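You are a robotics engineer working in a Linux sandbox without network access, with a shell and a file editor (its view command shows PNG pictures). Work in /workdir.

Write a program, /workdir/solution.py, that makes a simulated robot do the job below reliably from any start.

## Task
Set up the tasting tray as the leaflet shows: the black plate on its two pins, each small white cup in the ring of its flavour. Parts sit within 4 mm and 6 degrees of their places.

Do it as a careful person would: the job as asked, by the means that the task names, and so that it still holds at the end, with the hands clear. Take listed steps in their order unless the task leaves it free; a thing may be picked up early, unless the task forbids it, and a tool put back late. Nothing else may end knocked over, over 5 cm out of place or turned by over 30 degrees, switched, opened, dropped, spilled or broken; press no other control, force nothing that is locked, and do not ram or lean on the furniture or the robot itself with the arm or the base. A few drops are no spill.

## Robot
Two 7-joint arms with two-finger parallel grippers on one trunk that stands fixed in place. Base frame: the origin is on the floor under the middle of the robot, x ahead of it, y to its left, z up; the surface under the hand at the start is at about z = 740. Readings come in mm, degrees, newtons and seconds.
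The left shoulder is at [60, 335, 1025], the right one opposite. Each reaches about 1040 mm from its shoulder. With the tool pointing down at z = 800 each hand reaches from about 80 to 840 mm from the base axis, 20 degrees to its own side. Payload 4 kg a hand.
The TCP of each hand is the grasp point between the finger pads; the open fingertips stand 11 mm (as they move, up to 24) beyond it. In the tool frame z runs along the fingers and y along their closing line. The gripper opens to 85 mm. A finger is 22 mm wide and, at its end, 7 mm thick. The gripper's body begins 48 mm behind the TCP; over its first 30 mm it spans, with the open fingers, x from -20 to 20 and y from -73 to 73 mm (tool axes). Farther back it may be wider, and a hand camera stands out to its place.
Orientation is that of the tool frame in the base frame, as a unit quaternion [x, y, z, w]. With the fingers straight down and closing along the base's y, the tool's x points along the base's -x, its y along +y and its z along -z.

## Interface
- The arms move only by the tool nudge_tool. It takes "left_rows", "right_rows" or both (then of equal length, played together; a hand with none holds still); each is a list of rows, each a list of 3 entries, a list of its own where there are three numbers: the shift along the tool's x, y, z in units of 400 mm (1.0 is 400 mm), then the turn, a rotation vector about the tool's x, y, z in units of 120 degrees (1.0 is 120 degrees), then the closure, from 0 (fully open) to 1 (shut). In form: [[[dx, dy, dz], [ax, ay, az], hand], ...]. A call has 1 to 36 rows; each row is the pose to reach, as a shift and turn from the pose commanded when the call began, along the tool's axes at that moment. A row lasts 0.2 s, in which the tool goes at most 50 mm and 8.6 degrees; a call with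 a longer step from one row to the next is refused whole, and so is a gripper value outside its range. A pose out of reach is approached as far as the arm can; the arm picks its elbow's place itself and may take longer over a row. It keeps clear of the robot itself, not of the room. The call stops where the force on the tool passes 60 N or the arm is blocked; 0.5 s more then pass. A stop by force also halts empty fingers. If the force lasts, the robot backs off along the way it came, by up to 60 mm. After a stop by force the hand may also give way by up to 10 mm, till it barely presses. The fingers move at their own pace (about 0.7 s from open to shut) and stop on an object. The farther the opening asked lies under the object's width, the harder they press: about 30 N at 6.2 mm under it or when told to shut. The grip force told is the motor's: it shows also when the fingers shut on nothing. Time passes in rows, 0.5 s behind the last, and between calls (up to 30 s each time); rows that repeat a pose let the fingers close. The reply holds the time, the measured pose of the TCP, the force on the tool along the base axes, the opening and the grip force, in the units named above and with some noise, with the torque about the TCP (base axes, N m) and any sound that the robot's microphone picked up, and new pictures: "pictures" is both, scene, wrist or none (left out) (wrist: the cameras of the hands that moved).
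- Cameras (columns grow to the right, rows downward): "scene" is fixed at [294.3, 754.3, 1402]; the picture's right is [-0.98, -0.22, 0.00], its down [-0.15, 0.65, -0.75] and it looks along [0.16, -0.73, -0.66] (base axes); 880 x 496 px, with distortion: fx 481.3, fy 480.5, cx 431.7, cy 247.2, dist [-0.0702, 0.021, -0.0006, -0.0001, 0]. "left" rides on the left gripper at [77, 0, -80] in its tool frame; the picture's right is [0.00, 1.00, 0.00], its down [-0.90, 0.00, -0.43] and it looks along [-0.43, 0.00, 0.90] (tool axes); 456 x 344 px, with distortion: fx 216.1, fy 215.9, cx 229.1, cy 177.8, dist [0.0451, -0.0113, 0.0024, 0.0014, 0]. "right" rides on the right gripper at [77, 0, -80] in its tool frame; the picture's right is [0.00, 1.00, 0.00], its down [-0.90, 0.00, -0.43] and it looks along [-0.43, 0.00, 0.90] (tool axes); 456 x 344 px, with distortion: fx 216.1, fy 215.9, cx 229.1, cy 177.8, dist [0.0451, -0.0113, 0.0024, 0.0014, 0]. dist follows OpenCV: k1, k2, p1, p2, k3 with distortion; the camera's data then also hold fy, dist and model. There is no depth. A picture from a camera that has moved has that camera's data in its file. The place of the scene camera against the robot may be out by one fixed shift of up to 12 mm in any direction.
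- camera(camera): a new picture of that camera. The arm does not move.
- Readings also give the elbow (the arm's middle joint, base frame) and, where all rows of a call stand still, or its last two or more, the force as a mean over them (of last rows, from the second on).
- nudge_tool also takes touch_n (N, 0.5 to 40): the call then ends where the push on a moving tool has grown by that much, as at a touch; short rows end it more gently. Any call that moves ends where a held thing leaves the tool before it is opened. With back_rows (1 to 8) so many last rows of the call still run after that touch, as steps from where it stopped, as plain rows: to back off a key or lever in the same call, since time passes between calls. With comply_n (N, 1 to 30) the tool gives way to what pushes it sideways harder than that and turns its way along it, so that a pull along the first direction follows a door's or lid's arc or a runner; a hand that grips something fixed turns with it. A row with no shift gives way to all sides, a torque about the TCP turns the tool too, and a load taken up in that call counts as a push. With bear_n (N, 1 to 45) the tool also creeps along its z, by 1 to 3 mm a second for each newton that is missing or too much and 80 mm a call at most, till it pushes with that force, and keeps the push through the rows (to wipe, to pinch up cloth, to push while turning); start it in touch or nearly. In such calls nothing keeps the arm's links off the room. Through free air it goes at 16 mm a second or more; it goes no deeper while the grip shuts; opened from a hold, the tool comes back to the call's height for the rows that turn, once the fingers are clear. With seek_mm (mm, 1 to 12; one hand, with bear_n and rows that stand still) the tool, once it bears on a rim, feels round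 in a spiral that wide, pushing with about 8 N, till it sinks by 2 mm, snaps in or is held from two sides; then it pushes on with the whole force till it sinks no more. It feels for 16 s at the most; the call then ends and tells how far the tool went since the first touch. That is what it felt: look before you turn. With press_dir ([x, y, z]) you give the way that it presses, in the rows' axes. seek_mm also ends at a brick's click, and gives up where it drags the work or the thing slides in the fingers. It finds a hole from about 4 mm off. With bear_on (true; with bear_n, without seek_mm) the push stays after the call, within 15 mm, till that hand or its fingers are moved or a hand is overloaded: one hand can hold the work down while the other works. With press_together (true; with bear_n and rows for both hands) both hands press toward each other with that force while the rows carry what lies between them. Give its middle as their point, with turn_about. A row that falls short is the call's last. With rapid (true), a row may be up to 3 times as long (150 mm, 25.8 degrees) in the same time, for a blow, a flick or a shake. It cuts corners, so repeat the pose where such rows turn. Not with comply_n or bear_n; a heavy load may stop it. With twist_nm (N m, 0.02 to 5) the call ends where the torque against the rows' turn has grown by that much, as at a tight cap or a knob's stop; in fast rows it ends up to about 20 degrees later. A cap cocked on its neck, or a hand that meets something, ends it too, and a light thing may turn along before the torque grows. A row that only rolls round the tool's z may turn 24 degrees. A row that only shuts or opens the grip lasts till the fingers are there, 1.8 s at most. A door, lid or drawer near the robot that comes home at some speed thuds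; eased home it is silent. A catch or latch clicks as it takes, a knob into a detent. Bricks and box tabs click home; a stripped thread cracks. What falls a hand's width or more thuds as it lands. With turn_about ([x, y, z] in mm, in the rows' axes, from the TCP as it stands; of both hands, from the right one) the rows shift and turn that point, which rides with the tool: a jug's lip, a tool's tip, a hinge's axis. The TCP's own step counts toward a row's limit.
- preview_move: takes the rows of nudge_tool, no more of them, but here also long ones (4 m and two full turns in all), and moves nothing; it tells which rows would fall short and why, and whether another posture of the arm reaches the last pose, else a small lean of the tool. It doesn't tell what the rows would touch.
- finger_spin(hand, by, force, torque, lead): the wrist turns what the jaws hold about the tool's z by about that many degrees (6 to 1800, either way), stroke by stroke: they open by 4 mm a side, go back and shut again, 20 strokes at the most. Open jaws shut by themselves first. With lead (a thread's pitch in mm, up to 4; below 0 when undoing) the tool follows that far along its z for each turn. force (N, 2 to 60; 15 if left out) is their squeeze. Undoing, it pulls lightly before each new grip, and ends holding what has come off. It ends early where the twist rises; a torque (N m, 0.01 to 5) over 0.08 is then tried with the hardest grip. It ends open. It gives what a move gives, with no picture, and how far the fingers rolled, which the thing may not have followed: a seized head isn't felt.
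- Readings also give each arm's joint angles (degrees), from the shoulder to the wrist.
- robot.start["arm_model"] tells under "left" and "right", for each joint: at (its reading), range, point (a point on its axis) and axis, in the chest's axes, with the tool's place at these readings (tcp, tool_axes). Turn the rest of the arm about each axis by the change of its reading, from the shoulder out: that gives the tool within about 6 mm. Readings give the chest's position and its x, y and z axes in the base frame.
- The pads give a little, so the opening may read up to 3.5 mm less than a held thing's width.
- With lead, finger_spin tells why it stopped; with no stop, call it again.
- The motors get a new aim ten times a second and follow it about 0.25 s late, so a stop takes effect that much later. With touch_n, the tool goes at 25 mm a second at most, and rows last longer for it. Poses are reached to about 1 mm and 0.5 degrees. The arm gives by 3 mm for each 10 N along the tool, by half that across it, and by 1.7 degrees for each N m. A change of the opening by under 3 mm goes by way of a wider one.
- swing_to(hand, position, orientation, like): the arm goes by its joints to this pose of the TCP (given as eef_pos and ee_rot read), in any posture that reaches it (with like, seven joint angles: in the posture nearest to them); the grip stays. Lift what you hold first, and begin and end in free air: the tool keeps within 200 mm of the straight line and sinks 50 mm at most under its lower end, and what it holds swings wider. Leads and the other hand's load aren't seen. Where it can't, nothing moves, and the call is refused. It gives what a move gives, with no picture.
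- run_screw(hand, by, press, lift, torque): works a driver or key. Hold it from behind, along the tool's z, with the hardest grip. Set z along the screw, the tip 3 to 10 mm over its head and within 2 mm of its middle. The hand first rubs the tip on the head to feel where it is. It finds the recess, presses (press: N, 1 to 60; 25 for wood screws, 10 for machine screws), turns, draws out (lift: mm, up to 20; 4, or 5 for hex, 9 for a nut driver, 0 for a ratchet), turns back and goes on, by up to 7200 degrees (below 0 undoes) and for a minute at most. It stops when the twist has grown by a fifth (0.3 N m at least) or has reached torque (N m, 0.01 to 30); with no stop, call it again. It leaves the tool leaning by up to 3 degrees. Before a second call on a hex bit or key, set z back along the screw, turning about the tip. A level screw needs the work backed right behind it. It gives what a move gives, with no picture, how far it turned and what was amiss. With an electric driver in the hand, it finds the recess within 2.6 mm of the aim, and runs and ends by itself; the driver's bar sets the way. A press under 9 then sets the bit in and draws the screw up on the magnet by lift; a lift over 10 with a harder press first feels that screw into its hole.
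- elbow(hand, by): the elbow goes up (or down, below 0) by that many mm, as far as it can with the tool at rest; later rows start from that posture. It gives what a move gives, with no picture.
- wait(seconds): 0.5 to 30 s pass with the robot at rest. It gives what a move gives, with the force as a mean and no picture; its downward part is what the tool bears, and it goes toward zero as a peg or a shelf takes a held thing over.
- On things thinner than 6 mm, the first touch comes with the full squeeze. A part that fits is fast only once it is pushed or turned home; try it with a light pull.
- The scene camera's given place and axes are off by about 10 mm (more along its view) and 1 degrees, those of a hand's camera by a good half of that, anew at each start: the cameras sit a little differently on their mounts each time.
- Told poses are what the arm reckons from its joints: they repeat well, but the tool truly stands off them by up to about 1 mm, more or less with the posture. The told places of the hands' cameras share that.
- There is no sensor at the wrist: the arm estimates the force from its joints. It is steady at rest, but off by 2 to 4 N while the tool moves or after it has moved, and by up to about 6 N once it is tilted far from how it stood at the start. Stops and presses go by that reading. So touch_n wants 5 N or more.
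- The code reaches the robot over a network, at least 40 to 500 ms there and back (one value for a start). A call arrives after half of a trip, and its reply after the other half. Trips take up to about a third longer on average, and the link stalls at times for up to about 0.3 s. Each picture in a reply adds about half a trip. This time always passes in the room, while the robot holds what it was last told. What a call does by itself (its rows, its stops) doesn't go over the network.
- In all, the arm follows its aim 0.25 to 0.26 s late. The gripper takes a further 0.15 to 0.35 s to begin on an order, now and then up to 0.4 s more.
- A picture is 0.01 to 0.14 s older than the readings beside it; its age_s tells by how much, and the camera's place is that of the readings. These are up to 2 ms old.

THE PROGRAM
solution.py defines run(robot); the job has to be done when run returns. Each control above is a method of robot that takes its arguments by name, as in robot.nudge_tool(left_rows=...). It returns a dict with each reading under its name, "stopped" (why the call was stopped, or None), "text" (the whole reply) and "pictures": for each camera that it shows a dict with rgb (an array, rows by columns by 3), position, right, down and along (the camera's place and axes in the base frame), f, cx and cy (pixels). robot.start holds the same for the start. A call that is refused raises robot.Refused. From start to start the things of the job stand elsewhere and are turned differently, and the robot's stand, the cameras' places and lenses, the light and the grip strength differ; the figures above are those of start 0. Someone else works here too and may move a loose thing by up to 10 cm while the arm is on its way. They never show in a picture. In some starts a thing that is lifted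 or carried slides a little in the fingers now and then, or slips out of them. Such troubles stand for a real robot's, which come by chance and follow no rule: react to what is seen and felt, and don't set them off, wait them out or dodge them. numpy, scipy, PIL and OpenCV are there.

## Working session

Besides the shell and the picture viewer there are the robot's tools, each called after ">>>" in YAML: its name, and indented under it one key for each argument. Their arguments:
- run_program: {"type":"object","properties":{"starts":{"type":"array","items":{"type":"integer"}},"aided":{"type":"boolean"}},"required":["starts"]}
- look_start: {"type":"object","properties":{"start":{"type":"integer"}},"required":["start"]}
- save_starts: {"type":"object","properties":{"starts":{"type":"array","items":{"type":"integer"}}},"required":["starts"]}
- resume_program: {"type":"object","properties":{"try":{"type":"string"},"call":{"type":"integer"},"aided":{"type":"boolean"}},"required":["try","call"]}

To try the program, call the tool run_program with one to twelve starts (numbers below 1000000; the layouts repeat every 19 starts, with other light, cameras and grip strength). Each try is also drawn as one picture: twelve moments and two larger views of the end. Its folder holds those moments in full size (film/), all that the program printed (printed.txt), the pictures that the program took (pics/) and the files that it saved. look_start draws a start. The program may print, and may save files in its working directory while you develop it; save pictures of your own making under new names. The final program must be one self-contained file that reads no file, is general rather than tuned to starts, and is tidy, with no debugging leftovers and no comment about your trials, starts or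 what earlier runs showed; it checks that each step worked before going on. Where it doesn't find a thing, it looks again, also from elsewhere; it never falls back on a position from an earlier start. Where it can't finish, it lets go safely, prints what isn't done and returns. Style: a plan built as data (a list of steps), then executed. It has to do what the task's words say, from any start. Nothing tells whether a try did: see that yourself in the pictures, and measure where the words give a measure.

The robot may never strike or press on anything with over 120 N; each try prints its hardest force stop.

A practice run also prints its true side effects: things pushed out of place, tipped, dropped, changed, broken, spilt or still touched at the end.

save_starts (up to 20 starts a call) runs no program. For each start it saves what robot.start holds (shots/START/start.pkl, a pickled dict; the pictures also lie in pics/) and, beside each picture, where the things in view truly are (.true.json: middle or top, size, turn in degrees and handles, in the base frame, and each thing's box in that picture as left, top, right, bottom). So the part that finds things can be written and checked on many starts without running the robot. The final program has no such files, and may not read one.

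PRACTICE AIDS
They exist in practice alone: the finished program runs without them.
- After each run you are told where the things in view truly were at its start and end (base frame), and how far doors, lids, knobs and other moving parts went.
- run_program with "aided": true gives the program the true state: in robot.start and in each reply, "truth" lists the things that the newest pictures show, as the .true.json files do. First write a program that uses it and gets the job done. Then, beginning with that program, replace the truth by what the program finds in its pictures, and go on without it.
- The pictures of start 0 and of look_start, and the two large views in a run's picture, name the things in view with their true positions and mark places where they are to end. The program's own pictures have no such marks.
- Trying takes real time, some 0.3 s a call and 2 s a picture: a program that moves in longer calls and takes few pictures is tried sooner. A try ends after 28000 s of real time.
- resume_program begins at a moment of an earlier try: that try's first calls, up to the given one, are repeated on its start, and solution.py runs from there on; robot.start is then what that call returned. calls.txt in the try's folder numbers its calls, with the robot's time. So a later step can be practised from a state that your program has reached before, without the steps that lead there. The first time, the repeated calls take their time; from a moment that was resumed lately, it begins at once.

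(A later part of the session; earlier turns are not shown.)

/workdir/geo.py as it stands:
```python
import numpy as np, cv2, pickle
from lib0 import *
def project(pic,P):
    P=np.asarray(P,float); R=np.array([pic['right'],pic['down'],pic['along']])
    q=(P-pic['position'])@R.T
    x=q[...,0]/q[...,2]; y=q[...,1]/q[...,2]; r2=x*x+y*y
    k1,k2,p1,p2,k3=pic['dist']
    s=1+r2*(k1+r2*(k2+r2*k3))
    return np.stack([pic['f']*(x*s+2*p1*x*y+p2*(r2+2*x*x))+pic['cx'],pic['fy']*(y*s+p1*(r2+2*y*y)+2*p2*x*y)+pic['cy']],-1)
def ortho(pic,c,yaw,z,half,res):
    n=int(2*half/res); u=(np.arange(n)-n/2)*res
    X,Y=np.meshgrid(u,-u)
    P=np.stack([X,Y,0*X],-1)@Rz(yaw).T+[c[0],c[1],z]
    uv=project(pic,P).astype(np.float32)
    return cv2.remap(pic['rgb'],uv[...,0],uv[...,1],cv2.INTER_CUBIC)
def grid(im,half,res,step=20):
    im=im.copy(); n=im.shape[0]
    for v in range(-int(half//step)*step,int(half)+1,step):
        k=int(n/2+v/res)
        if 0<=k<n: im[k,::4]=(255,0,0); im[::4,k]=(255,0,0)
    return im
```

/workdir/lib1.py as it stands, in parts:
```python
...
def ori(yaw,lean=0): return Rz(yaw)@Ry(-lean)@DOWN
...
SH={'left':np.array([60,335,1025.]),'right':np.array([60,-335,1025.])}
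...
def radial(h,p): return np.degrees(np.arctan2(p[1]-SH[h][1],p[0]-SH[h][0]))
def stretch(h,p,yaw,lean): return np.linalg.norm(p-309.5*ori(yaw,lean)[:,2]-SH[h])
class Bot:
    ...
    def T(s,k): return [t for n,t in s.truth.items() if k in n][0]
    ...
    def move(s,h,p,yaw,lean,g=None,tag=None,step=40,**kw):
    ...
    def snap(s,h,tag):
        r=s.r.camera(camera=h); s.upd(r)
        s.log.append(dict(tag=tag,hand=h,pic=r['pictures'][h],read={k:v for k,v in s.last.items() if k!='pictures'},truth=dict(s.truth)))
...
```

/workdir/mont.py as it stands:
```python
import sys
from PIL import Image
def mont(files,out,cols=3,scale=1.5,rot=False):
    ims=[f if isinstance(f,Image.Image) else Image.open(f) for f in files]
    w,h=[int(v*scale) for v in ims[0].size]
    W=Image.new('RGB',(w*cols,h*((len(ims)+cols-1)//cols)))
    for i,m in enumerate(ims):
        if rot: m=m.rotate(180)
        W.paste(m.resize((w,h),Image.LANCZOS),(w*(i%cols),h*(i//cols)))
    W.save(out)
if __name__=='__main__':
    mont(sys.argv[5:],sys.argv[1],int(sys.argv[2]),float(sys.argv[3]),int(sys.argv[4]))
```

View /workdir/pics/a.png

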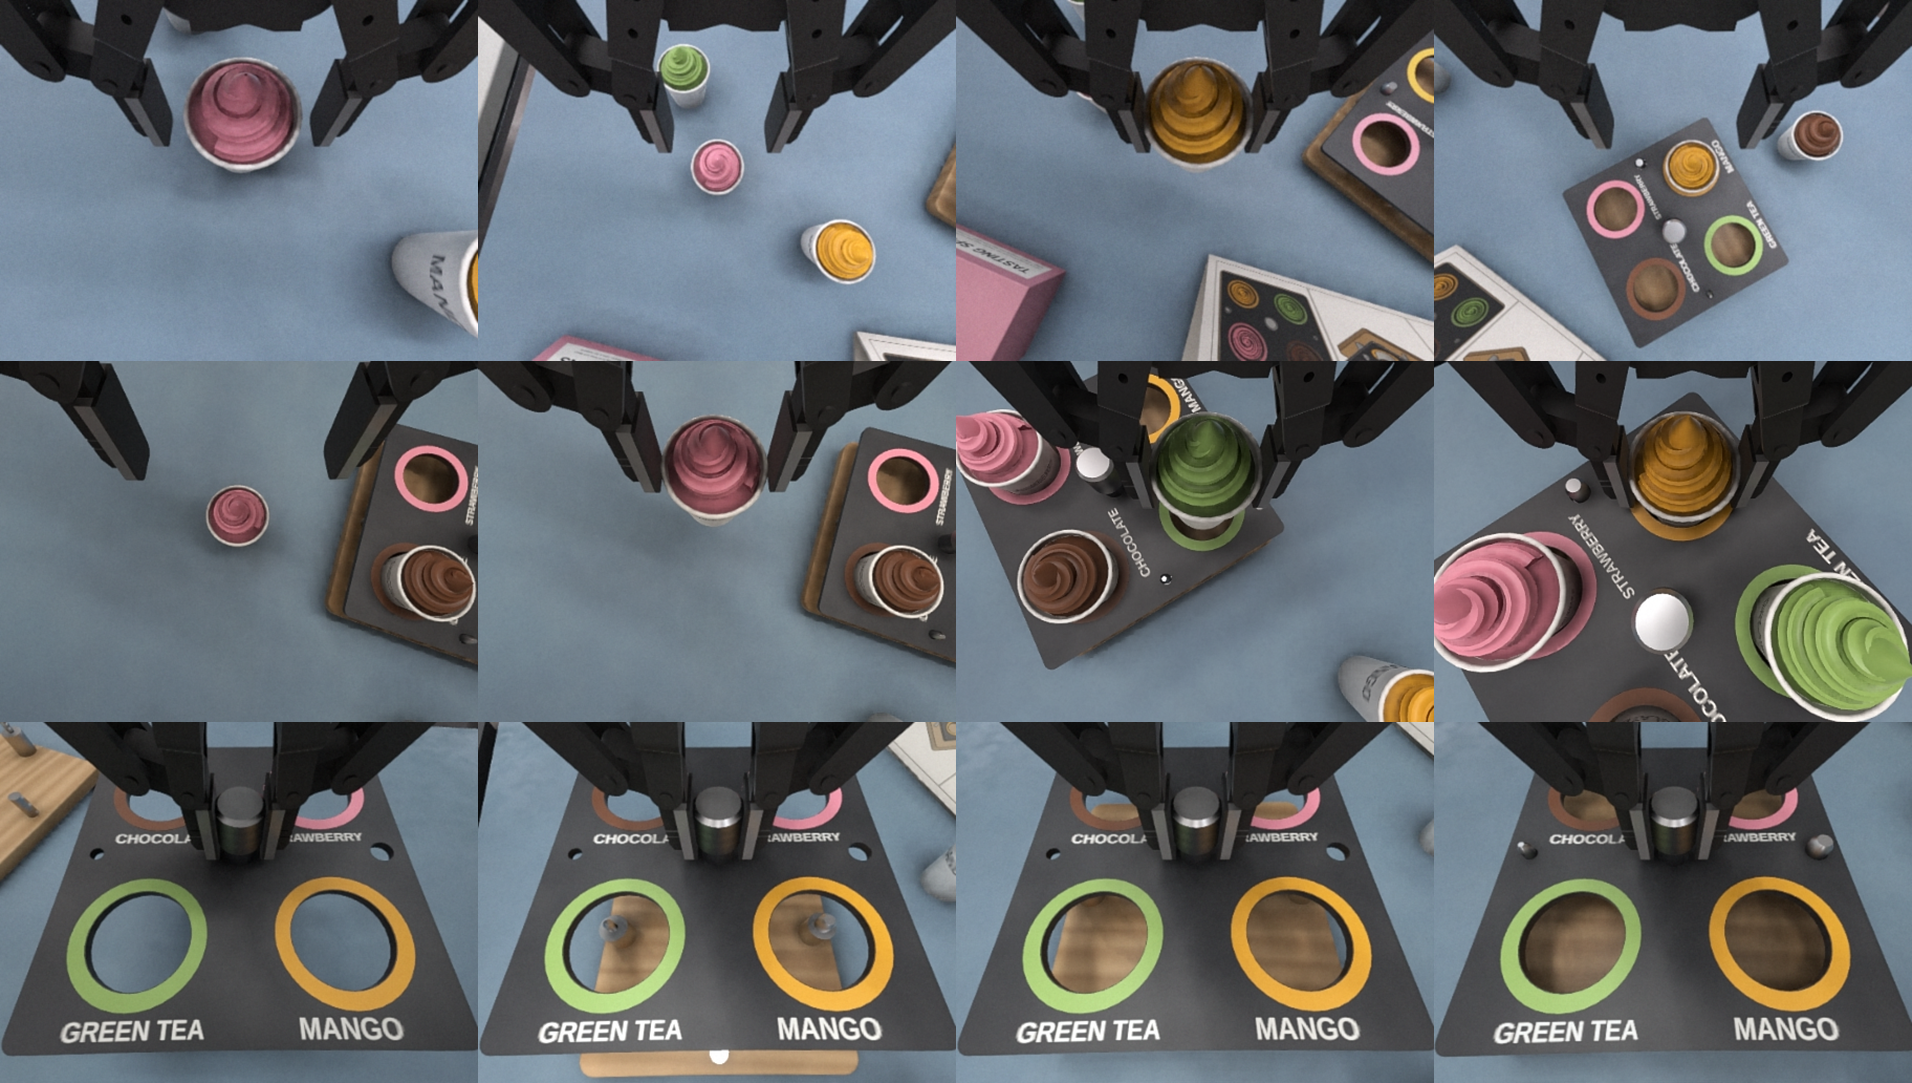

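```bash
cd /workdir; cat lib1.py > solution.py; cat >> solution.py <<'E'
import builtins
OUT=[]
def print(*a): OUT.append(' '.join(map(str,a)))
PARK={'left':[500,500,1050],'right':[500,-450,1050]}
def run(robot):
    b=Bot(robot)
    try: go(b,robot)
    finally:
        pickle.dump(b.log,open('log.pkl','wb')); open('out.txt','w').write('\n'.join(OUT))
def go(b,robot):
    for h in SH:
        b.last=robot.swing_to(hand=h,position=PARK[h],orientation=list(Rot.from_matrix(ori(180,-12)).as_quat()),like=[0,20,0,85,0,65,0])
    h='right'
    def G(*ops):
        t=b.last['time']
        b.g[h]=1-ops[-1]/85.3
        b.last=r=robot.nudge_tool(right_rows=[[[0,0,0],[0,0,0],1-o/85.3] for o in ops])
        b.last=r2=robot.wait(seconds=1)
        print('G',ops if len(ops)<3 else (ops[0],'..',ops[-1]),'->',r[h+'_opening'],r[h+'_grasp_force'],'|',r2[h+'_opening'],r2[h+'_grasp_force'],'dt',round(r['time']-t,1),(r['stopped'] or '')[-90:-45])
    for k in('choc','straw','green','mango'):
        p=np.array(b.T(k)['centre'][:2]+[790.]); lean=-15; yaw=radial(h,p)+180
        b.move(h,p+[0,0,110],yaw,lean,g=0,tag='cuphover')
        p[:2]=b.T(k)['centre'][:2]; b.move(h,p+[0,0,60],yaw,lean,g=.1,tag='cuphover')
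        p[:2]=b.T(k)['centre'][:2]; b.move(h,p+[0,0,60],yaw,lean,g=.1)
        b.move(h,p,yaw,lean,step=20,tag='cupdown')
        print('G ---',k,b.T(k)['centre'],p)
        if k=='choc':
            G(62);G(58.5);G(55)
        if k=='straw':
            G(62);G(58);G(54)
        if k=='green':
            G(62);G(*[float(v) for v in np.arange(61.5,53.9,-.5)])
        if k=='mango':
            for o in (57,56,55,54,53,52,51,50):
                G(o+3.5);G(o)
        b.move(h,p+[0,0,30],yaw,lean,tag='cupheld',step=15)
        print('G lifted',b.T(k)['foot_top_z'],b.last[h+'_opening'],b.last[h+'_grasp_force'])
        b.move(h,p,yaw,lean,step=10)
        G(75)
        b.move(h,p+[0,0,110],yaw,lean)
E
```

```text
(no output)
```

>>> run_program:
  starts: [1,4,10]
  aided: true

```text
start 1: the program ran to its end; ended at 163 s after 102 calls; force stops 0; side effects: taste mango broken; picture: runs/005_start1/film.png
truly, at the start (base frame, mm): wooden tasting board middle [684.0, 129.0, 767.0], turned -115.0 degrees; black ring plate middle [610.0, 473.0, 761.0], turned -8.0 degrees; small white chocolate cup middle [481.0, 116.0, 779.0], turned -93.0 degrees; small white strawberry cup middle [724.0, -246.0, 780.0], turned -29.0 degrees; small white green tea cup middle [623.0, -296.0, 781.0], turned -169.0 degrees; small white mango cup middle [788.0, -119.0, 782.0], turned -151.0 degrees
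truly, at the end (base frame, mm): wooden tasting board middle [684.0, 129.0, 767.0], turned -115.0 degrees; black ring plate middle [610.0, 473.0, 761.0], turned -8.0 degrees; small white chocolate cup middle [481.0, 117.0, 779.0], turned -93.0 degrees; small white strawberry cup middle [725.0, -246.0, 780.0], turned -29.0 degrees; small white green tea cup middle [623.0, -296.0, 781.0], turned -168.0 degrees; small white mango cup middle [791.0, -119.0, 782.0], turned -154.0 degrees; spoon carton middle [970.0, -310.0, 770.0], turned -96.0 degrees; leaflet middle [965.0, 134.0, 873.0], turned -89.0 degrees

start 4: the program ran to its end; ended at 142 s after 102 calls; force stops 0; side effects: taste mango broken; picture: runs/005_start4/film.png
truly, at the start (base frame, mm): wooden tasting board middle [680.0, 81.0, 767.0], turned -128.0 degrees; black ring plate middle [818.0, 386.0, 761.0], turned 57.0 degrees; small white chocolate cup middle [604.0, -379.0, 779.0], turned -134.0 degrees; small white strawberry cup middle [781.0, -363.0, 780.0], turned -161.0 degrees; small white green tea cup middle [754.0, -217.0, 781.0], turned 40.0 degrees; small white mango cup middle [536.0, -170.0, 782.0], turned -154.0 degrees
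truly, at the end (base frame, mm): wooden tasting board middle [680.0, 81.0, 767.0], turned -128.0 degrees; black ring plate middle [818.0, 386.0, 761.0], turned 57.0 degrees; small white chocolate cup middle [605.0, -379.0, 779.0], turned -134.0 degrees; small white strawberry cup middle [782.0, -363.0, 780.0], turned -161.0 degrees; small white green tea cup middle [754.0, -218.0, 781.0], turned 40.0 degrees; small white mango cup middle [539.0, -170.0, 782.0], turned -152.0 degrees

start 10: the program ran to its end; ended at 158 s after 102 calls; force stops 0; side effects: taste mango broken; picture: runs/005_start10/film.png
truly, at the start (base frame, mm): wooden tasting board middle [610.0, 114.0, 767.0], turned -100.0 degrees; black ring plate middle [483.0, 392.0, 761.0], turned -138.0 degrees; small white chocolate cup middle [514.0, -99.0, 779.0], turned 71.0 degrees; small white strawberry cup middle [439.0, -202.0, 780.0], turned -135.0 degrees; small white green tea cup middle [692.0, -381.0, 781.0], turned -33.0 degrees; small white mango cup middle [650.0, -239.0, 782.0], turned -105.0 degrees; leaflet middle [907.0, 54.0, 873.0], turned -92.0 degrees
truly, at the end (base frame, mm): wooden tasting board middle [610.0, 114.0, 767.0], turned -100.0 degrees; black ring plate middle [483.0, 392.0, 761.0], turned -138.0 degrees; small white chocolate cup middle [516.0, -99.0, 779.0], turned 72.0 degrees; small white strawberry cup middle [489.0, -191.0, 780.0], turned -133.0 degrees; small white green tea cup middle [693.0, -380.0, 781.0], turned -32.0 degrees; small white mango cup middle [650.0, -239.0, 782.0], turned -107.0 degrees; spoon carton middle [920.0, -360.0, 770.0], turned -96.0 degrees; leaflet middle [907.0, 54.0, 873.0], turned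 -92.0 degrees
```

```bash
cd /workdir; for s in 1 4 10; do grep -E '^G' runs/005_start$s/out.txt | grep -vE 'G \((62|75)' | cut -c3-58 > /tmp/g$s; done; pr -m -t -w 170 /tmp/g1 /tmp/g4 /tmp/g10; grep -B1 -A1 -m1 MOVED runs/005_start1/out.txt | cut -c1-100
```

```text
--- choc [481.0, 116.0, 779.0] [481. 116. 790.]		 --- choc [604.0, -379.0, 779.0] [ 604. -379.  790.]	  --- choc [514.0, -99.0, 779.0] [514. -99. 790.]
(58.5,) -> 58.5 0.1 | 58.5 0.1 dt 1.4			 (58.5,) -> 58.5 0.0 | 58.5 0.1 dt 1.3			  (58.5,) -> 65.1 2.6 | 58.9 0.3 dt 1.5
(55,) -> 55.9 1.2 | 55.9 1.5 dt 1.5			 (55,) -> 55.5 1.8 | 55.5 1.2 dt 1.4			  (55,) -> 55.5 0.2 | 55.5 0.4 dt 1.6
lifted [768.0, 848.0] 55.9 1.5				 lifted [769.0, 848.0] 55.5 1.6				  lifted [751.0, 841.0] 55.5 1.0
--- straw [724.0, -246.0, 780.0] [ 724. -246.  790.]	 --- straw [781.0, -363.0, 780.0] [ 781. -363.	790.]	  --- straw [489.0, -191.0, 780.0] [ 489. -191.	 790.]
(58,) -> 58.5 0.1 | 58.5 0.1 dt 1.8			 (58,) -> 58.5 0.0 | 58.5 0.0 dt 1.2			  (58,) -> 58.3 0.0 | 58.3 0.0 dt 1.8
(54,) -> 54.3 3.2 | 54.3 2.8 dt 2.0			 (54,) -> 54.8 1.9 | 54.8 1.9 dt 1.7			  (54,) -> 50.5 20.5 | 53.9 0.1 dt 2.1
lifted [769.0, 850.0] 54.3 2.4				 lifted [770.0, 851.0] 54.8 0.8				  lifted [740.0, 821.0] 53.9 0.0
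--- green [623.0, -296.0, 781.0] [ 623. -296.  790.]	 --- green [754.0, -217.0, 781.0] [ 754. -217.	790.]	  --- green [692.0, -381.0, 781.0] [ 692. -381.	 790.]
(61.5, '..', 54.0) -> 54.3 0.1 | 54.3 0.0 dt 5.4	 (61.5, '..', 54.0) -> 54.5 3.4 | 54.5 2.9 dt 5.5	  (61.5, '..', 54.0) -> 54.2 1.9 | 54.2 2.1 dt 5.5  16 (ri
lifted [740.0, 822.0] 54.3 0.1				 lifted [769.0, 852.0] 54.5 2.4				  lifted [769.0, 852.0] 54.2 1.3
--- mango [788.0, -119.0, 782.0] [ 788. -119.  790.]	 --- mango [536.0, -170.0, 782.0] [ 536. -170.	790.]	  --- mango [650.0, -239.0, 782.0] [ 650. -239.	 790.]
(60.5,) -> 60.3 0.1 | 60.3 0.2 dt 1.7			 (60.5,) -> 60.0 0.0 | 60.0 0.0 dt 1.4			  (60.5,) -> 60.5 0.2 | 60.5 0.1 dt 1.7
(57,) -> 57.2 0.0 | 57.2 0.2 dt 1.5			 (57,) -> 57.2 0.1 | 57.2 0.1 dt 1.3			  (57,) -> 57.4 0.0 | 57.4 0.0 dt 1.4
(59.5,) -> 59.3 0.1 | 59.3 0.1 dt 1.4			 (59.5,) -> 62.8 0.1 | 59.2 0.1 dt 1.3			  (59.5,) -> 59.2 0.0 | 59.2 0.0 dt 1.6
(56,) -> 56.4 0.1 | 56.4 0.0 dt 1.4			 (56,) -> 56.5 0.0 | 56.5 0.1 dt 1.5			  (56,) -> 56.4 0.6 | 56.4 0.0 dt 1.5
(58.5,) -> 58.5 0.1 | 58.5 0.1 dt 1.6			 (58.5,) -> 58.5 0.0 | 58.5 0.1 dt 1.6			  (58.5,) -> 58.3 0.0 | 58.3 0.0 dt 1.6
(55,) -> 55.6 0.5 | 55.6 0.3 dt 1.4			 (55,) -> 55.5 0.3 | 55.5 0.1 dt 1.3			  (55,) -> 55.5 0.2 | 55.5 0.7 dt 1.4
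(57.5,) -> 57.7 0.1 | 57.7 0.0 dt 1.7			 (57.5,) -> 58.0 0.0 | 58.0 0.1 dt 1.6			  (57.5,) -> 57.7 0.1 | 57.7 0.0 dt 2.0
(54,) -> 64.7 0.1 | 54.1 0.0 dt 1.6			 (54,) -> 53.5 15.3 | 54.0 0.3 dt 1.3			  (54,) -> 49.9 20.2 | 53.9 0.1 dt 1.4
(56.5,) -> 55.9 0.0 | 55.9 0.1 dt 1.7			 (56.5,) -> 56.8 0.1 | 56.8 0.1 dt 1.6			  (56.5,) -> 56.1 0.1 | 56.1 0.1 dt 1.6
(53,) -> 53.3 0.2 | 53.3 0.0 dt 1.4			 (53,) -> 52.8 0.7 | 52.8 0.4 dt 1.4			  (53,) -> 53.3 0.7 | 53.3 0.7 dt 1.5
(55.5,) -> 58.0 0.1 | 55.1 0.0 dt 1.4			 (55.5,) -> 56.0 0.1 | 56.0 0.0 dt 1.3			  (55.5,) -> 55.2 0.3 | 55.2 0.0 dt 2.0
(52,) -> 52.5 0.9 | 52.5 0.3 dt 1.5			 (52,) -> 52.8 0.8 | 52.8 0.8 dt 1.4			  (52,) -> 52.7 0.9 | 52.4 1.9 dt 1.4
(54.5,) -> 54.3 0.0 | 54.3 0.1 dt 1.6			 (54.5,) -> 54.8 0.0 | 54.8 0.0 dt 1.4			  (54.5,) -> 60.1 0.0 | 54.9 0.1 dt 1.5
(51,) -> 46.3 16.2 | 50.7 0.1 dt 1.4			 (51,) -> 46.8 20.6 | 50.8 0.0 dt 1.3			  (51,) -> 52.1 4.0 | 51.5 0.1 dt 1.4
(53.5,) -> 53.3 0.0 | 53.3 0.0 dt 1.6			 (53.5,) -> 54.0 0.1 | 54.0 0.0 dt 1.4			  (53.5,) -> 53.6 0.0 | 53.6 0.1 dt 1.6
(50,) -> 50.4 0.9 | 50.4 0.7 dt 1.5			 (50,) -> 65.5 0.1 | 50.5 0.2 dt 1.3			  (50,) -> 49.9 1.1 | 49.9 1.7 dt 1.4
lifted [740.0, 824.0] 49.9 0.1				 lifted [747.0, 840.0] 50.5 1.0				  lifted [769.0, 853.0] 49.9 1.0
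G (55,) -> 55.9 1.2 | 55.9 1.5 dt 1.5 
   MOVED small white chocolate cup [481.0, 116.0, 779.0] [481.0, 115.0, 808.0] -93.0 -94.0 1
cupheld right [481. 116. 820.] 227 -15 err [ 0.3 -0.7 -1.3] None [] [39.1, 45.6, -12.4, 86.0, 15.4, 
```

```bash
cd /workdir; grep -hE 'G \((62|75)' runs/005_start*/out.txt | awk '{printf "%s%s|%s(%s) ",$2,$4,$7,$10}'; echo; cat lib1.py > solution.py; cat >> solution.py <<'E'
import cv2
OUT=[]
def print(*a): OUT.append(' '.join(map(str,a)))
def run(robot):
    b=Bot(robot)
    try: go(b,robot)
    finally: open('out.txt','w').write('\n'.join(OUT))
def go(b,robot):
    h='right'
    for f in (lambda:robot.elbow(hand='left',by=0),lambda:robot.elbow(hand='left',by=1),lambda:robot.wait(seconds=.5),lambda:robot.wait(seconds=.5),lambda:robot.nudge_tool(left_rows=[[[0,0,0],[0,0,0],0]])):
        try: print('T',f()['time'])
        except robot.Refused as e: print('T',e)
    b.last=robot.wait(seconds=.5)
    sg=[1]
    def G(o,mv=0):
        t=b.last['time']; sg[0]*=-1
        r=[robot.nudge_tool(right_rows=[[[mv*sg[0]/400,0,0],[0,0,0],1-o/85.3]])]
        r+=[robot.wait(seconds=.5) for i in range(2)]; b.last=r[-1]
        return '/'.join('%.1f'%(k[h+'_opening']-o) for k in r)+'(%.1f)'%(r[0]['time']-t)
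    for mv in (0,2):
      for d in (1,2.5,3.1,3.5,4.5,6,9,12,24):
        G(54); A=[];B=[]
        for i in range(6): A.append(G(54+d,mv)); B.append(G(54,mv))
        print('G',mv,d,'open ',*A); print('G',mv,d,'close',*B)
E
cat > t.py <<'E'
from geo import *
from PIL import Image
from mont import mont
def get(s,tags):
    L=pickle.load(open(f'runs/005_start{s}/log.pkl','rb'))
    return [Image.fromarray([l for l in L if l['tag']==t][i]['pic']['rgb'][150:310,130:330]) for t,i in tags]
ims=get(10,[('cupdown',3),('cupheld',3),('cupheld',0)])+get(1,[('cupheld',3)])
mont(ims,'pics/a.png',4,2,1)
E
python3 t.py
```

```text
(62,)62.4|62.4(1.9) (75,)74.9|74.9(1.5) (62,)62.4|62.4(1.7) (75,)75.1|75.1(1.3) (62,)62.4|62.4(1.9) (75,)75.7|75.7(1.3) (75,)75.1|75.1(1.6) (62,)62.3|62.3(1.7) (75,)74.4|74.4(1.6) (62,)62.3|62.3(1.8) (75,)75.3|75.3(1.3) (62,)62.0|62.0(1.6) (75,)75.3|75.3(1.3) (75,)74.7|74.7(1.5) (62,)62.5|62.5(1.4) (75,)74.8|74.8(1.2) (62,)62.5|62.5(1.4) (75,)74.8|74.8(1.2) (62,)62.5|62.5(1.3) (75,)75.2|75.2(1.2) (75,)75.2|75.2(1.2) 
```

>>> run_program:
  starts: [15]

```text
start 15: the program ran to its end; ended at 792 s after 708 calls; force stops 0; side effects: none; picture: runs/006_start15/film.png
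truly, at the start (base frame, mm): wooden tasting board middle [453.0, 70.0, 767.0], turned -175.0 degrees; black ring plate middle [553.0, 385.0, 761.0], turned -85.0 degrees; small white chocolate cup middle [646.0, -100.0, 779.0], turned -163.0 degrees; small white strawberry cup middle [515.0, -137.0, 780.0], turned 77.0 degrees; small white green tea cup middle [640.0, 96.0, 781.0], turned 162.0 degrees; small white mango cup middle [680.0, 185.0, 782.0], turned -86.0 degrees; spoon carton middle [870.0, -310.0, 770.0], turned -96.0 degrees
truly, at the end (base frame, mm): wooden tasting board middle [453.0, 70.0, 767.0], turned -175.0 degrees; black ring plate middle [553.0, 385.0, 761.0], turned -85.0 degrees; small white chocolate cup middle [646.0, -100.0, 779.0], turned -163.0 degrees; small white strawberry cup middle [515.0, -137.0, 780.0], turned 77.0 degrees; small white green tea cup middle [640.0, 96.0, 781.0], turned 162.0 degrees; small white mango cup middle [680.0, 185.0, 782.0], turned -86.0 degrees; spoon carton middle [870.0, -310.0, 770.0], turned -96.0 degrees
```

```bash
cd /workdir; cat runs/006*/out.txt
```

```text
T 0.9
T 1.8
T 2.9
T 4.0
T 4.7
G 0 1 open  -0.6/-0.6/-0.6(0.8) -0.6/-0.6/-0.6(0.8) -0.6/-0.6/-0.6(0.8) -0.6/-0.6/-0.6(0.8) -0.6/-0.6/-0.6(0.8) -0.6/-0.6/-0.6(0.7)
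G 0 1 close 0.4/0.4/0.4(0.8) 0.4/0.4/0.4(0.8) 0.4/0.4/0.4(0.8) 0.4/0.4/0.4(0.8) 0.4/0.4/0.4(0.7) 0.4/0.4/0.4(0.7)
G 0 2.5 open  -0.1/-0.1/-0.1(1.8) 0.4/0.4/0.4(1.4) 0.4/0.4/0.4(1.3) -0.1/-0.1/-0.1(1.5) 0.4/0.4/0.4(1.2) 0.4/0.4/0.4(1.3)
G 0 2.5 close 0.0/0.0/0.0(1.6) 0.0/0.0/0.0(1.3) 0.0/0.0/0.0(1.7) 0.0/0.0/0.0(1.4) 0.0/0.0/0.0(1.3) 0.0/0.0/0.0(1.3)
G 0 3.1 open  -0.2/-0.2/-0.2(1.2) -0.2/-0.2/-0.2(1.4) 0.5/0.5/0.5(1.3) 0.5/0.5/0.5(1.3) 0.5/0.5/0.5(1.3) 0.5/0.5/0.5(1.3)
G 0 3.1 close 0.0/0.0/0.0(1.5) 0.4/0.4/0.4(1.3) 0.4/0.4/0.4(1.4) 0.4/0.4/0.4(1.3) 0.4/0.4/0.4(1.2) 0.4/0.4/0.4(1.3)
G 0 3.5 open  0.1/0.1/0.1(1.3) 0.1/0.1/0.1(1.3) 0.1/0.1/0.1(1.3) 0.1/0.1/0.1(1.2) 0.1/0.1/0.1(1.3) 0.1/0.1/0.1(1.3)
G 0 3.5 close 0.4/0.4/0.4(1.3) 0.4/0.4/0.4(1.3) 0.4/0.4/0.4(1.3) 0.4/0.4/0.4(1.3) 0.4/0.4/0.4(1.2) 0.4/0.4/0.4(1.5)
G 0 4.5 open  -0.2/-0.2/-0.2(0.9) -0.2/-0.2/-0.2(1.2) -0.2/-0.2/-0.2(1.0) -0.2/-0.2/-0.2(1.2) -0.5/-0.5/-0.5(0.9) -0.5/-0.5/-0.5(1.2)
G 0 4.5 close 0.4/0.4/0.4(1.1) 0.4/0.4/0.4(1.7) 0.4/0.4/0.4(1.0) 0.0/0.0/0.0(1.0) 0.0/0.0/0.0(0.9) 0.0/0.0/0.0(1.0)
G 0 6 open  0.0/0.0/0.0(1.1) 0.0/0.0/0.0(1.2) 0.0/0.0/0.0(1.1) 0.0/0.0/0.0(1.0) 0.0/0.0/0.0(1.0) 0.0/0.0/0.0(1.0)
G 0 6 close 0.0/0.0/0.0(1.4) 0.0/0.0/0.0(1.5) 0.0/0.0/0.0(1.0) 0.0/0.0/0.0(1.7) 0.0/0.0/0.0(1.2) 0.0/0.0/0.0(1.7)
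G 0 9 open  0.1/0.1/0.1(1.0) 0.1/0.1/0.1(1.0) 0.1/0.1/0.1(1.2) 0.1/0.1/0.1(1.2) 0.1/0.1/0.1(1.1) 0.1/0.1/0.1(1.2)
G 0 9 close 0.0/0.0/0.0(1.1) 0.0/0.0/0.0(1.2) 0.0/0.0/0.0(1.1) 0.0/0.0/0.0(1.1) 0.0/0.0/0.0(1.2) 0.0/0.0/0.0(1.2)
G 0 12 open  0.0/0.0/0.0(1.2) 0.0/0.0/0.0(1.1) 0.0/0.0/0.0(1.2) 0.0/0.0/0.0(1.2) 0.0/0.0/0.0(1.2) 0.0/0.0/0.0(1.2)
G 0 12 close 0.0/0.0/0.0(1.2) 0.0/0.0/0.0(1.4) 0.0/0.0/0.0(1.2) 0.0/0.0/0.0(1.1) 0.0/0.0/0.0(1.2) 0.0/0.0/0.0(1.2)
G 0 24 open  0.0/0.0/0.0(1.3) 0.0/0.0/0.0(1.3) 0.0/0.0/0.0(1.2) 0.0/0.0/0.0(1.4) 0.0/0.0/0.0(1.2) 0.0/0.0/0.0(1.1)
G 0 24 close 0.0/0.0/0.0(1.1) 0.0/0.0/0.0(1.3) 0.0/0.0/0.0(1.2) 0.0/0.0/0.0(1.4) 0.0/0.0/0.0(1.1) 0.0/0.0/0.0(1.2)
G 2 1 open  0.2/0.2/0.2(1.7) 0.2/0.2/0.2(1.4) -0.2/-0.2/-0.2(1.5) -0.2/-0.2/-0.2(1.3) -0.2/-0.2/-0.2(0.8) -0.2/-0.2/-0.2(0.7)
G 2 1 close 0.0/0.0/0.0(1.4) 0.0/0.0/0.0(1.5) 0.0/0.0/0.0(1.4) 0.8/0.8/0.8(0.7) 0.8/0.8/0.8(0.8) 0.8/0.8/0.8(0.8)
G 2 2.5 open  0.4/0.4/0.4(1.3) 0.4/0.4/0.4(1.2) 0.4/0.4/0.4(1.3) -0.1/-0.1/-0.1(1.3) -0.1/-0.1/-0.1(1.3) -0.1/-0.1/-0.1(1.3)
G 2 2.5 close 1.9/0.0/0.0(1.3) 0.0/0.0/0.0(1.6) 7.9/0.4/0.4(1.3) 0.4/0.4/0.4(1.5) 0.4/0.4/0.4(1.6) 0.4/0.4/0.4(1.4)
G 2 3.1 open  0.0/0.0/0.0(1.5) 0.0/0.0/0.0(1.3) 0.0/0.0/0.0(1.3) 0.0/0.0/0.0(1.2) 0.0/0.0/0.0(1.3) 0.0/0.0/0.0(1.3)
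G 2 3.1 close 0.4/0.4/0.4(1.3) 0.4/0.4/0.4(1.2) 0.4/0.4/0.4(1.3) 0.4/0.4/0.4(1.3) 0.4/0.4/0.4(1.3) 0.4/0.4/0.4(1.3)
G 2 3.5 open  -0.4/-0.4/-0.4(1.3) -0.4/-0.4/-0.4(1.2) -0.4/-0.4/-0.4(1.3) -0.4/-0.4/-0.4(1.2) -0.4/-0.4/-0.4(1.3) -0.4/-0.4/-0.4(1.3)
G 2 3.5 close 0.4/0.4/0.4(1.3) 0.4/0.4/0.4(1.3) 0.4/0.4/0.4(1.2) 0.4/0.4/0.4(1.5) 0.4/0.4/0.4(1.3) 0.4/0.4/0.4(1.2)
G 2 4.5 open  -0.2/-0.2/-0.2(1.3) -0.2/-0.2/-0.2(1.3) -0.2/-0.2/-0.2(1.2) -0.2/-0.2/-0.2(1.3) -0.2/-0.2/-0.2(1.3) -0.2/-0.2/-0.2(1.3)
G 2 4.5 close 0.4/0.4/0.4(1.2) 0.4/0.4/0.4(1.3) 2.4/0.4/0.4(1.5) 0.4/0.4/0.4(1.3) 0.4/0.4/0.4(1.4) 0.4/0.4/0.4(1.3)
G 2 6 open  -0.5/-0.5/-0.5(1.3) -0.5/-0.5/-0.5(1.2) -0.5/-0.5/-0.5(1.3) 0.4/0.4/0.4(1.3) 0.4/0.4/0.4(1.3) 0.4/0.4/0.4(1.3)
G 2 6 close -0.5/-0.5/-0.5(1.3) -0.5/-0.5/-0.5(1.3) 0.4/0.4/0.4(1.3) 0.4/0.4/0.4(1.2) 0.4/0.4/0.4(1.3) 0.4/0.4/0.4(1.3)
G 2 9 open  0.1/0.1/0.1(1.4) 0.1/0.1/0.1(1.3) 0.1/0.1/0.1(1.2) 0.1/0.1/0.1(1.3) 0.1/0.1/0.1(1.3) 0.1/0.1/0.1(1.2)
G 2 9 close 0.4/0.4/0.4(1.3) 0.0/0.0/0.0(1.3) 0.0/0.0/0.0(1.2) 0.0/0.0/0.0(1.3) 0.0/0.0/0.0(1.3) 0.0/0.0/0.0(1.2)
G 2 12 open  0.5/0.5/0.5(1.3) 0.5/0.5/0.5(1.3) 0.5/0.5/0.5(1.3) 0.5/0.5/0.5(1.3) 0.5/0.5/0.5(1.3) 0.5/0.5/0.5(1.3)
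G 2 12 close 0.4/0.4/0.4(1.3) 0.4/0.4/0.4(1.2) 0.4/0.4/0.4(1.3) 0.4/0.4/0.4(1.3) 0.0/0.0/0.0(1.3) 0.0/0.0/0.0(1.3)
G 2 24 open  0.5/0.5/0.5(1.3) 0.5/0.5/0.5(1.3) 0.5/0.5/0.5(1.3) 0.5/0.5/0.5(1.3) 0.5/0.5/0.5(1.3) 0.5/0.5/0.5(1.2)
G 2 24 close 0.4/0.4/0.4(1.4) 0.4/0.4/0.4(1.3) 0.4/0.4/0.4(1.3) 0.4/0.4/0.4(1.6) 0.4/0.4/0.4(1.3) 0.4/0.4/0.4(1.2)
```

View /workdir/pics/a.png

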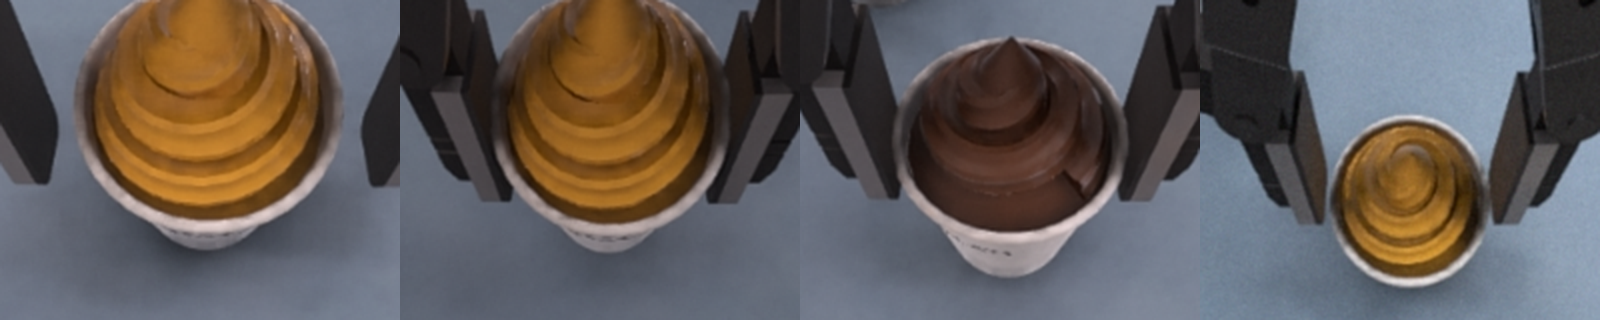

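```bash
cd /workdir; cat lib1.py > solution.py; cat >> solution.py <<'E'
OUT=[]
def print(*a): OUT.append(' '.join(map(str,a)))
PARK={'left':[500,520,1050],'right':[500,-450,1050]}
def run(robot):
    b=Bot(robot)
    try: go(b,robot)
    finally:
        pickle.dump(b.log,open('log.pkl','wb')); open('out.txt','w').write('\n'.join(OUT))
def go(b,robot):
    rng=np.random.default_rng(int(robot.start['pictures']['scene']['rgb'].sum()))
    for h in SH:
        b.last=robot.swing_to(hand=h,position=PARK[h],orientation=list(Rot.from_matrix(ori(180,-12)).as_quat()),like=[0,20,0,85,0,65,0])
    h='right'
    def G(o,n=0):
        t=b.last['time']
        b.g[h]=1-o/85.3
        r=[robot.nudge_tool(right_rows=[[[0,0,0],[0,0,0],b.g[h]]])]
        r+=[robot.wait(seconds=.5) for i in range(n)]; b.last=r[-1]
        return ' '.join('%.1f/%.1f'%(k[h+'_opening'],k[h+'_grasp_force']) for k in r)+' (%.1f)'%(r[0]['time']-t)+('LEFT' if r[0]['stopped'] else '')
    print('G shut',G(0,1))
    for k,o in zip(('choc','straw','green','mango'),rng.permutation([55,54.6,54.2,53.6,53,52,51])):
        p=np.array(b.T(k)['centre'][:2]+[790.]); yaw=radial(h,p)+180; lean=-15 if stretch(h,p,yaw,0)>450 else 0
        b.move(h,p+[0,0,110],yaw,lean,g=0)
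        b.move(h,p+[0,0,60],yaw,lean,g=.1,tag='cuphover')
        p[:2]=b.T(k)['centre'][:2]; b.move(h,p+[0,0,60],yaw,lean,g=.1)
        b.move(h,p,yaw,lean,step=20)
        G(64); b.snap(h,'before')
        a=G(o,2)
        b.move(h,p+[0,0,30],yaw,lean,tag='cupheld',step=15)
        print('G',k,o,'|',a,'| lifted',b.T(k)['foot_top_z'][0]-740,b.last[h+'_opening'],b.last[h+'_grasp_force'],'rel',round(yaw-b.T(k)['yaw'])%180)
        b.move(h,p,yaw,lean,step=10)
        G(75); b.snap(h,'after')
        b.move(h,p+[0,0,110],yaw,lean)
E
cat > rimw.py <<'E'
from geo import *
import sys,glob
from scipy.ndimage import map_coordinates,gaussian_filter1d
def rimshape(l,name):
    pic=l['pic']; t=[v for n,v in l['truth'].items() if name in n][0]; c=np.array(t['centre'][:2],float)
    im=pic['rgb'].astype(float); f=(im[...,2]-im[...,0])/(im.sum(2)+30)
    a=np.radians(np.arange(0,360,5)); d=np.stack([np.cos(a),np.sin(a)],1); r0=28.5
    for span in (9,4,3):
        r=r0+np.arange(-span,span,.1); P=c+d[:,None]*r[None,:,None]; uv=project(pic,np.dstack([P,np.full(P.shape[:2],795.)]))
        pr=gaussian_filter1d(map_coordinates(f,[uv[...,1],uv[...,0]],order=1),3,axis=1)
        bg=np.percentile(pr[:,-1],70); ok=pr[:,-1]>bg-.035
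        idx=np.array([np.max(np.nonzero(np.r_[True,p[1:]<p[-1]-.04])[0]) for p in pr]); rr=r[idx]
        A=np.c_[np.ones(72),d,np.cos(2*a),np.sin(2*a)]; w=ok*1.
        for i in range(10):
            x=np.linalg.lstsq(A*w[:,None],rr*w,rcond=None)[0]; w=ok/np.sqrt(1+((A@x-rr)/.3)**2)
        c=c+x[1:3]; r0=x[0]
    R=Rot.from_quat(l['read'][l['hand']+'_ee_rot']).as_matrix(); y=np.arctan2(R[1,1],R[0,1])
    return 2*(x[0]+x[3]*np.cos(2*y)+x[4]*np.sin(2*y))
for d in sorted(glob.glob(f'runs/{sys.argv[1]}_*')):
    L=pickle.load(open(d+'/log.pkl','rb')); G=[l.strip() for l in open(d+'/out.txt') if l[0]=='G']
    print(d,G[0])
    for g,a,b in zip(G[1:],[l for l in L if l['tag']=='before'],[l for l in L if l['tag']=='after']):
        n=g.split()[1]; print('  ',g[2:],'dent %.1f'%(rimshape(a,n)-rimshape(b,n)))
E
```

```text
(no output)
```

>>> run_program:
  starts: [1,4,10,18,13,6]
  aided: true

```text
start 1: the program ran to its end; ended at 97 s after 68 calls; force stops 0; side effects: taste strawberry broken; taste green tea broken; picture: runs/007_start1/film.png
truly, at the start (base frame, mm): wooden tasting board middle [684.0, 129.0, 767.0], turned -115.0 degrees; black ring plate middle [610.0, 473.0, 761.0], turned -8.0 degrees; small white chocolate cup middle [481.0, 116.0, 779.0], turned -93.0 degrees; small white strawberry cup middle [724.0, -246.0, 780.0], turned -29.0 degrees; small white green tea cup middle [623.0, -296.0, 781.0], turned -169.0 degrees; small white mango cup middle [788.0, -119.0, 782.0], turned -151.0 degrees
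truly, at the end (base frame, mm): wooden tasting board middle [684.0, 129.0, 767.0], turned -115.0 degrees; black ring plate middle [610.0, 473.0, 761.0], turned -8.0 degrees; small white chocolate cup middle [481.0, 115.0, 779.0], turned -94.0 degrees; small white strawberry cup middle [725.0, -247.0, 780.0], turned -29.0 degrees; small white green tea cup middle [623.0, -296.0, 781.0], turned -168.0 degrees; small white mango cup middle [792.0, -117.0, 782.0], turned -154.0 degrees; spoon carton middle [970.0, -310.0, 770.0], turned -96.0 degrees; leaflet middle [965.0, 134.0, 873.0], turned -89.0 degrees

start 4: the program ran to its end; ended at 81 s after 68 calls; force stops 0; side effects: taste chocolate broken; taste mango broken; picture: runs/007_start4/film.png
truly, at the start (base frame, mm): wooden tasting board middle [680.0, 81.0, 767.0], turned -128.0 degrees; black ring plate middle [818.0, 386.0, 761.0], turned 57.0 degrees; small white chocolate cup middle [604.0, -379.0, 779.0], turned -134.0 degrees; small white strawberry cup middle [781.0, -363.0, 780.0], turned -161.0 degrees; small white green tea cup middle [754.0, -217.0, 781.0], turned 40.0 degrees; small white mango cup middle [536.0, -170.0, 782.0], turned -154.0 degrees
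truly, at the end (base frame, mm): wooden tasting board middle [680.0, 81.0, 767.0], turned -128.0 degrees; black ring plate middle [818.0, 386.0, 761.0], turned 57.0 degrees; small white chocolate cup middle [604.0, -379.0, 779.0], turned -134.0 degrees; small white strawberry cup middle [782.0, -362.0, 780.0], turned -162.0 degrees; small white green tea cup middle [755.0, -217.0, 781.0], turned 40.0 degrees; small white mango cup middle [537.0, -170.0, 782.0], turned -153.0 degrees

start 10: the program ran to its end; ended at 96 s after 68 calls; force stops 0; side effects: none; picture: runs/007_start10/film.png
truly, at the start (base frame, mm): wooden tasting board middle [610.0, 114.0, 767.0], turned -100.0 degrees; black ring plate middle [483.0, 392.0, 761.0], turned -138.0 degrees; small white chocolate cup middle [514.0, -99.0, 779.0], turned 71.0 degrees; small white strawberry cup middle [439.0, -202.0, 780.0], turned -135.0 degrees; small white green tea cup middle [692.0, -381.0, 781.0], turned -33.0 degrees; small white mango cup middle [650.0, -239.0, 782.0], turned -105.0 degrees; leaflet middle [907.0, 54.0, 873.0], turned -92.0 degrees
truly, at the end (base frame, mm): wooden tasting board middle [610.0, 114.0, 767.0], turned -100.0 degrees; black ring plate middle [483.0, 392.0, 761.0], turned -138.0 degrees; small white chocolate cup middle [513.0, -99.0, 779.0], turned 72.0 degrees; small white strawberry cup middle [440.0, -202.0, 780.0], turned -135.0 degrees; small white green tea cup middle [695.0, -382.0, 781.0], turned -31.0 degrees; small white mango cup middle [569.0, -259.0, 782.0], turned -105.0 degrees; spoon carton middle [920.0, -360.0, 770.0], turned -96.0 degrees

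start 18: the program ran to its end; ended at 81 s after 68 calls; force stops 0; side effects: none; picture: runs/007_start18/film.png
truly, at the start (base frame, mm): wooden tasting board middle [590.0, 144.0, 767.0], turned -10.0 degrees; black ring plate middle [719.0, 443.0, 761.0], turned 32.0 degrees; small white chocolate cup middle [491.0, -33.0, 779.0], turned -64.0 degrees; small white strawberry cup middle [607.0, -209.0, 780.0], turned -170.0 degrees; small white green tea cup middle [728.0, -154.0, 781.0], turned -17.0 degrees; small white mango cup middle [643.0, -66.0, 782.0], turned -79.0 degrees
truly, at the end (base frame, mm): wooden tasting board middle [590.0, 144.0, 767.0], turned -10.0 degrees; black ring plate middle [719.0, 443.0, 761.0], turned 32.0 degrees; small white chocolate cup middle [491.0, -34.0, 779.0], turned -64.0 degrees; small white strawberry cup middle [607.0, -209.0, 780.0], turned -170.0 degrees; small white green tea cup middle [727.0, -154.0, 781.0], turned -17.0 degrees; small white mango cup middle [644.0, -65.0, 782.0], turned -78.0 degrees; leaflet middle [901.0, 1.0, 873.0], turned -91.0 degrees; spoon carton middle [970.0, -310.0, 770.0], turned -96.0 degrees

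start 13: the program ran to its end; ended at 86 s after 68 calls; force stops 0; side effects: none; picture: runs/007_start13/film.png
truly, at the start (base frame, mm): wooden tasting board middle [414.0, 58.0, 767.0], turned 175.0 degrees; black ring plate middle [445.0, 334.0, 761.0], turned -177.0 degrees; small white chocolate cup middle [407.0, -128.0, 779.0], turned 52.0 degrees; small white strawberry cup middle [583.0, -118.0, 780.0], turned -154.0 degrees; small white green tea cup middle [678.0, -44.0, 781.0], turned 36.0 degrees; small white mango cup middle [404.0, -264.0, 782.0], turned -138.0 degrees; leaflet middle [864.0, 116.0, 873.0], turned -90.0 degrees
truly, at the end (base frame, mm): wooden tasting board middle [414.0, 58.0, 767.0], turned 175.0 degrees; black ring plate middle [445.0, 334.0, 761.0], turned -177.0 degrees; small white chocolate cup middle [344.0, -84.0, 779.0], turned 54.0 degrees; small white strawberry cup middle [582.0, -119.0, 780.0], turned -153.0 degrees; small white green tea cup middle [677.0, -45.0, 781.0], turned 35.0 degrees; small white mango cup middle [404.0, -264.0, 782.0], turned -138.0 degrees

start 6: the program ran to its end; ended at 91 s after 68 calls; force stops 0; side effects: none; picture: runs/007_start6/film.png
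truly, at the start (base frame, mm): wooden tasting board middle [583.0, 168.0, 767.0], turned -92.0 degrees; black ring plate middle [519.0, 531.0, 761.0], turned -128.0 degrees; small white chocolate cup middle [493.0, -14.0, 779.0], turned 146.0 degrees; small white strawberry cup middle [700.0, -220.0, 780.0], turned -112.0 degrees; small white green tea cup middle [355.0, -94.0, 781.0], turned -53.0 degrees; small white mango cup middle [534.0, -134.0, 782.0], turned -97.0 degrees; spoon carton middle [870.0, -260.0, 770.0], turned -96.0 degrees; leaflet middle [836.0, 122.0, 873.0], turned -83.0 degrees
truly, at the end (base frame, mm): wooden tasting board middle [583.0, 168.0, 767.0], turned -92.0 degrees; black ring plate middle [519.0, 531.0, 761.0], turned -128.0 degrees; small white chocolate cup middle [494.0, -13.0, 779.0], turned 146.0 degrees; small white strawberry cup middle [763.0, -145.0, 780.0], turned -108.0 degrees; small white green tea cup middle [355.0, -94.0, 781.0], turned -54.0 degrees; small white mango cup middle [535.0, -134.0, 782.0], turned -96.0 degrees; spoon carton middle [870.0, -260.0, 770.0], turned -96.0 degrees; leaflet middle [836.0, 122.0, 873.0], turned -83.0 degrees
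```

```bash
cd /workdir; python3 rimw.py 007
```

```text
runs/007_start1 G shut 0.0/28.2 0.0/27.9 (2.1)
   choc 54.6 | 55.6/3.2 55.6/2.9 55.6/3.7 (1.6) | lifted 29.0 55.6 3.3 rel 140 dent -0.4
   straw 51.0 | 48.1/22.6 51.2/0.1 51.2/0.1 (1.8) | lifted 0.0 51.2 0.0 rel 37 dent 4.8
   green 52.0 | 52.5/13.9 52.5/0.0 52.5/0.0 (1.6) | lifted 0.0 52.5 0.1 rel 172 dent 4.0
   mango 55.0 | 55.6/0.8 55.6/1.0 55.6/0.7 (1.7) | lifted 0.0 55.6 0.6 rel 172 dent -0.3
runs/007_start10 G shut 0.0/29.8 0.0/29.1 (2.0)
   choc 51.0 | 54.2/11.1 54.2/10.7 54.2/10.8 (1.6) | lifted 30.0 54.2 11.6 rel 135 dent 0.0
   straw 53.6 | 53.6/4.3 53.6/3.9 53.6/3.6 (1.7) | lifted 29.0 53.3 3.1 rel 153 dent -0.5
   green 55.0 | 55.5/0.3 55.5/0.7 55.5/0.6 (1.7) | lifted 0.0 55.2 0.1 rel 27 dent -0.3
   mango 54.6 | 54.9/1.4 54.9/1.4 54.9/1.4 (1.7) | lifted 29.0 54.9 1.0 rel 114 dent 0.1
runs/007_start13 G shut 0.0/22.1 0.0/22.5 (1.6)
   choc 53.6 | 55.2/3.8 55.2/4.3 55.2/4.4 (1.4) | lifted 29.0 55.2 4.0 rel 157 dent -1.2
   straw 54.2 | 54.8/1.8 54.8/1.7 54.8/2.1 (1.2) | lifted 29.0 54.8 1.7 rel 177 dent 0.1
   green 53.0 | 54.4/4.5 54.0/3.2 54.0/2.6 (2.5)LEFT | lifted 30.0 54.0 2.9 rel 170 dent -0.1
   mango 52.0 | 54.0/3.5 54.0/3.1 54.0/3.2 (1.4) | lifted 29.0 53.5 3.1 rel 151 dent -0.6
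runs/007_start18 G shut 0.0/20.2 0.0/19.7 (1.7)
   choc 54.6 | 55.1/2.0 55.1/1.9 55.1/1.9 (1.3) | lifted 30.0 55.1 1.6 rel 99 dent -0.3
   straw 55.0 | 54.3/3.2 54.3/2.2 54.3/3.2 (1.3) | lifted 28.0 54.3 2.5 rel 3 dent -0.1
   green 54.2 | 54.3/3.7 54.3/2.9 54.3/3.3 (1.3) | lifted 29.0 54.1 2.9 rel 32 dent -0.3
   mango 52.0 | 53.3/6.1 53.3/5.5 53.3/5.3 (1.2) | lifted 28.0 53.3 4.7 rel 104 dent -0.2
runs/007_start4 G shut 0.0/34.7 0.0/35.0 (1.8)
   choc 54.6 | 54.0/29.2 55.2/0.0 55.2/0.1 (1.4) | lifted 0.0 55.2 0.2 rel 129 dent 5.3
   straw 55.0 | 55.2/1.0 55.2/1.1 55.2/1.0 (1.4) | lifted 29.0 55.2 0.3 rel 159 dent -0.1
   green 54.2 | 54.8/1.0 54.8/1.3 54.8/1.5 (1.3) | lifted 29.0 54.8 1.5 rel 150 dent -0.4
   mango 53.0 | 48.5/20.9 53.2/0.1 53.2/0.1 (1.6) | lifted 0.0 53.2 0.0 rel 173 dent 3.9
runs/007_start6 G shut 0.0/19.8 0.0/20.5 (2.1)
   choc 53.6 | 55.6/3.4 55.6/3.5 55.6/3.3 (1.5) | lifted 29.0 55.6 3.0 rel 71 dent -0.1
   straw 53.0 | 53.7/6.0 54.0/1.8 54.0/2.6 (2.1) | lifted 31.0 54.0 1.7 rel 118 dent 0.1
   green 54.6 | 55.1/2.0 55.1/1.3 55.1/1.9 (1.5) | lifted 30.0 55.1 1.5 rel 93 dent -0.1
   mango 52.0 | 53.7/3.4 53.7/3.7 53.7/3.1 (1.4) | lifted 28.0 53.7 3.2 rel 119 dent -0.0
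```

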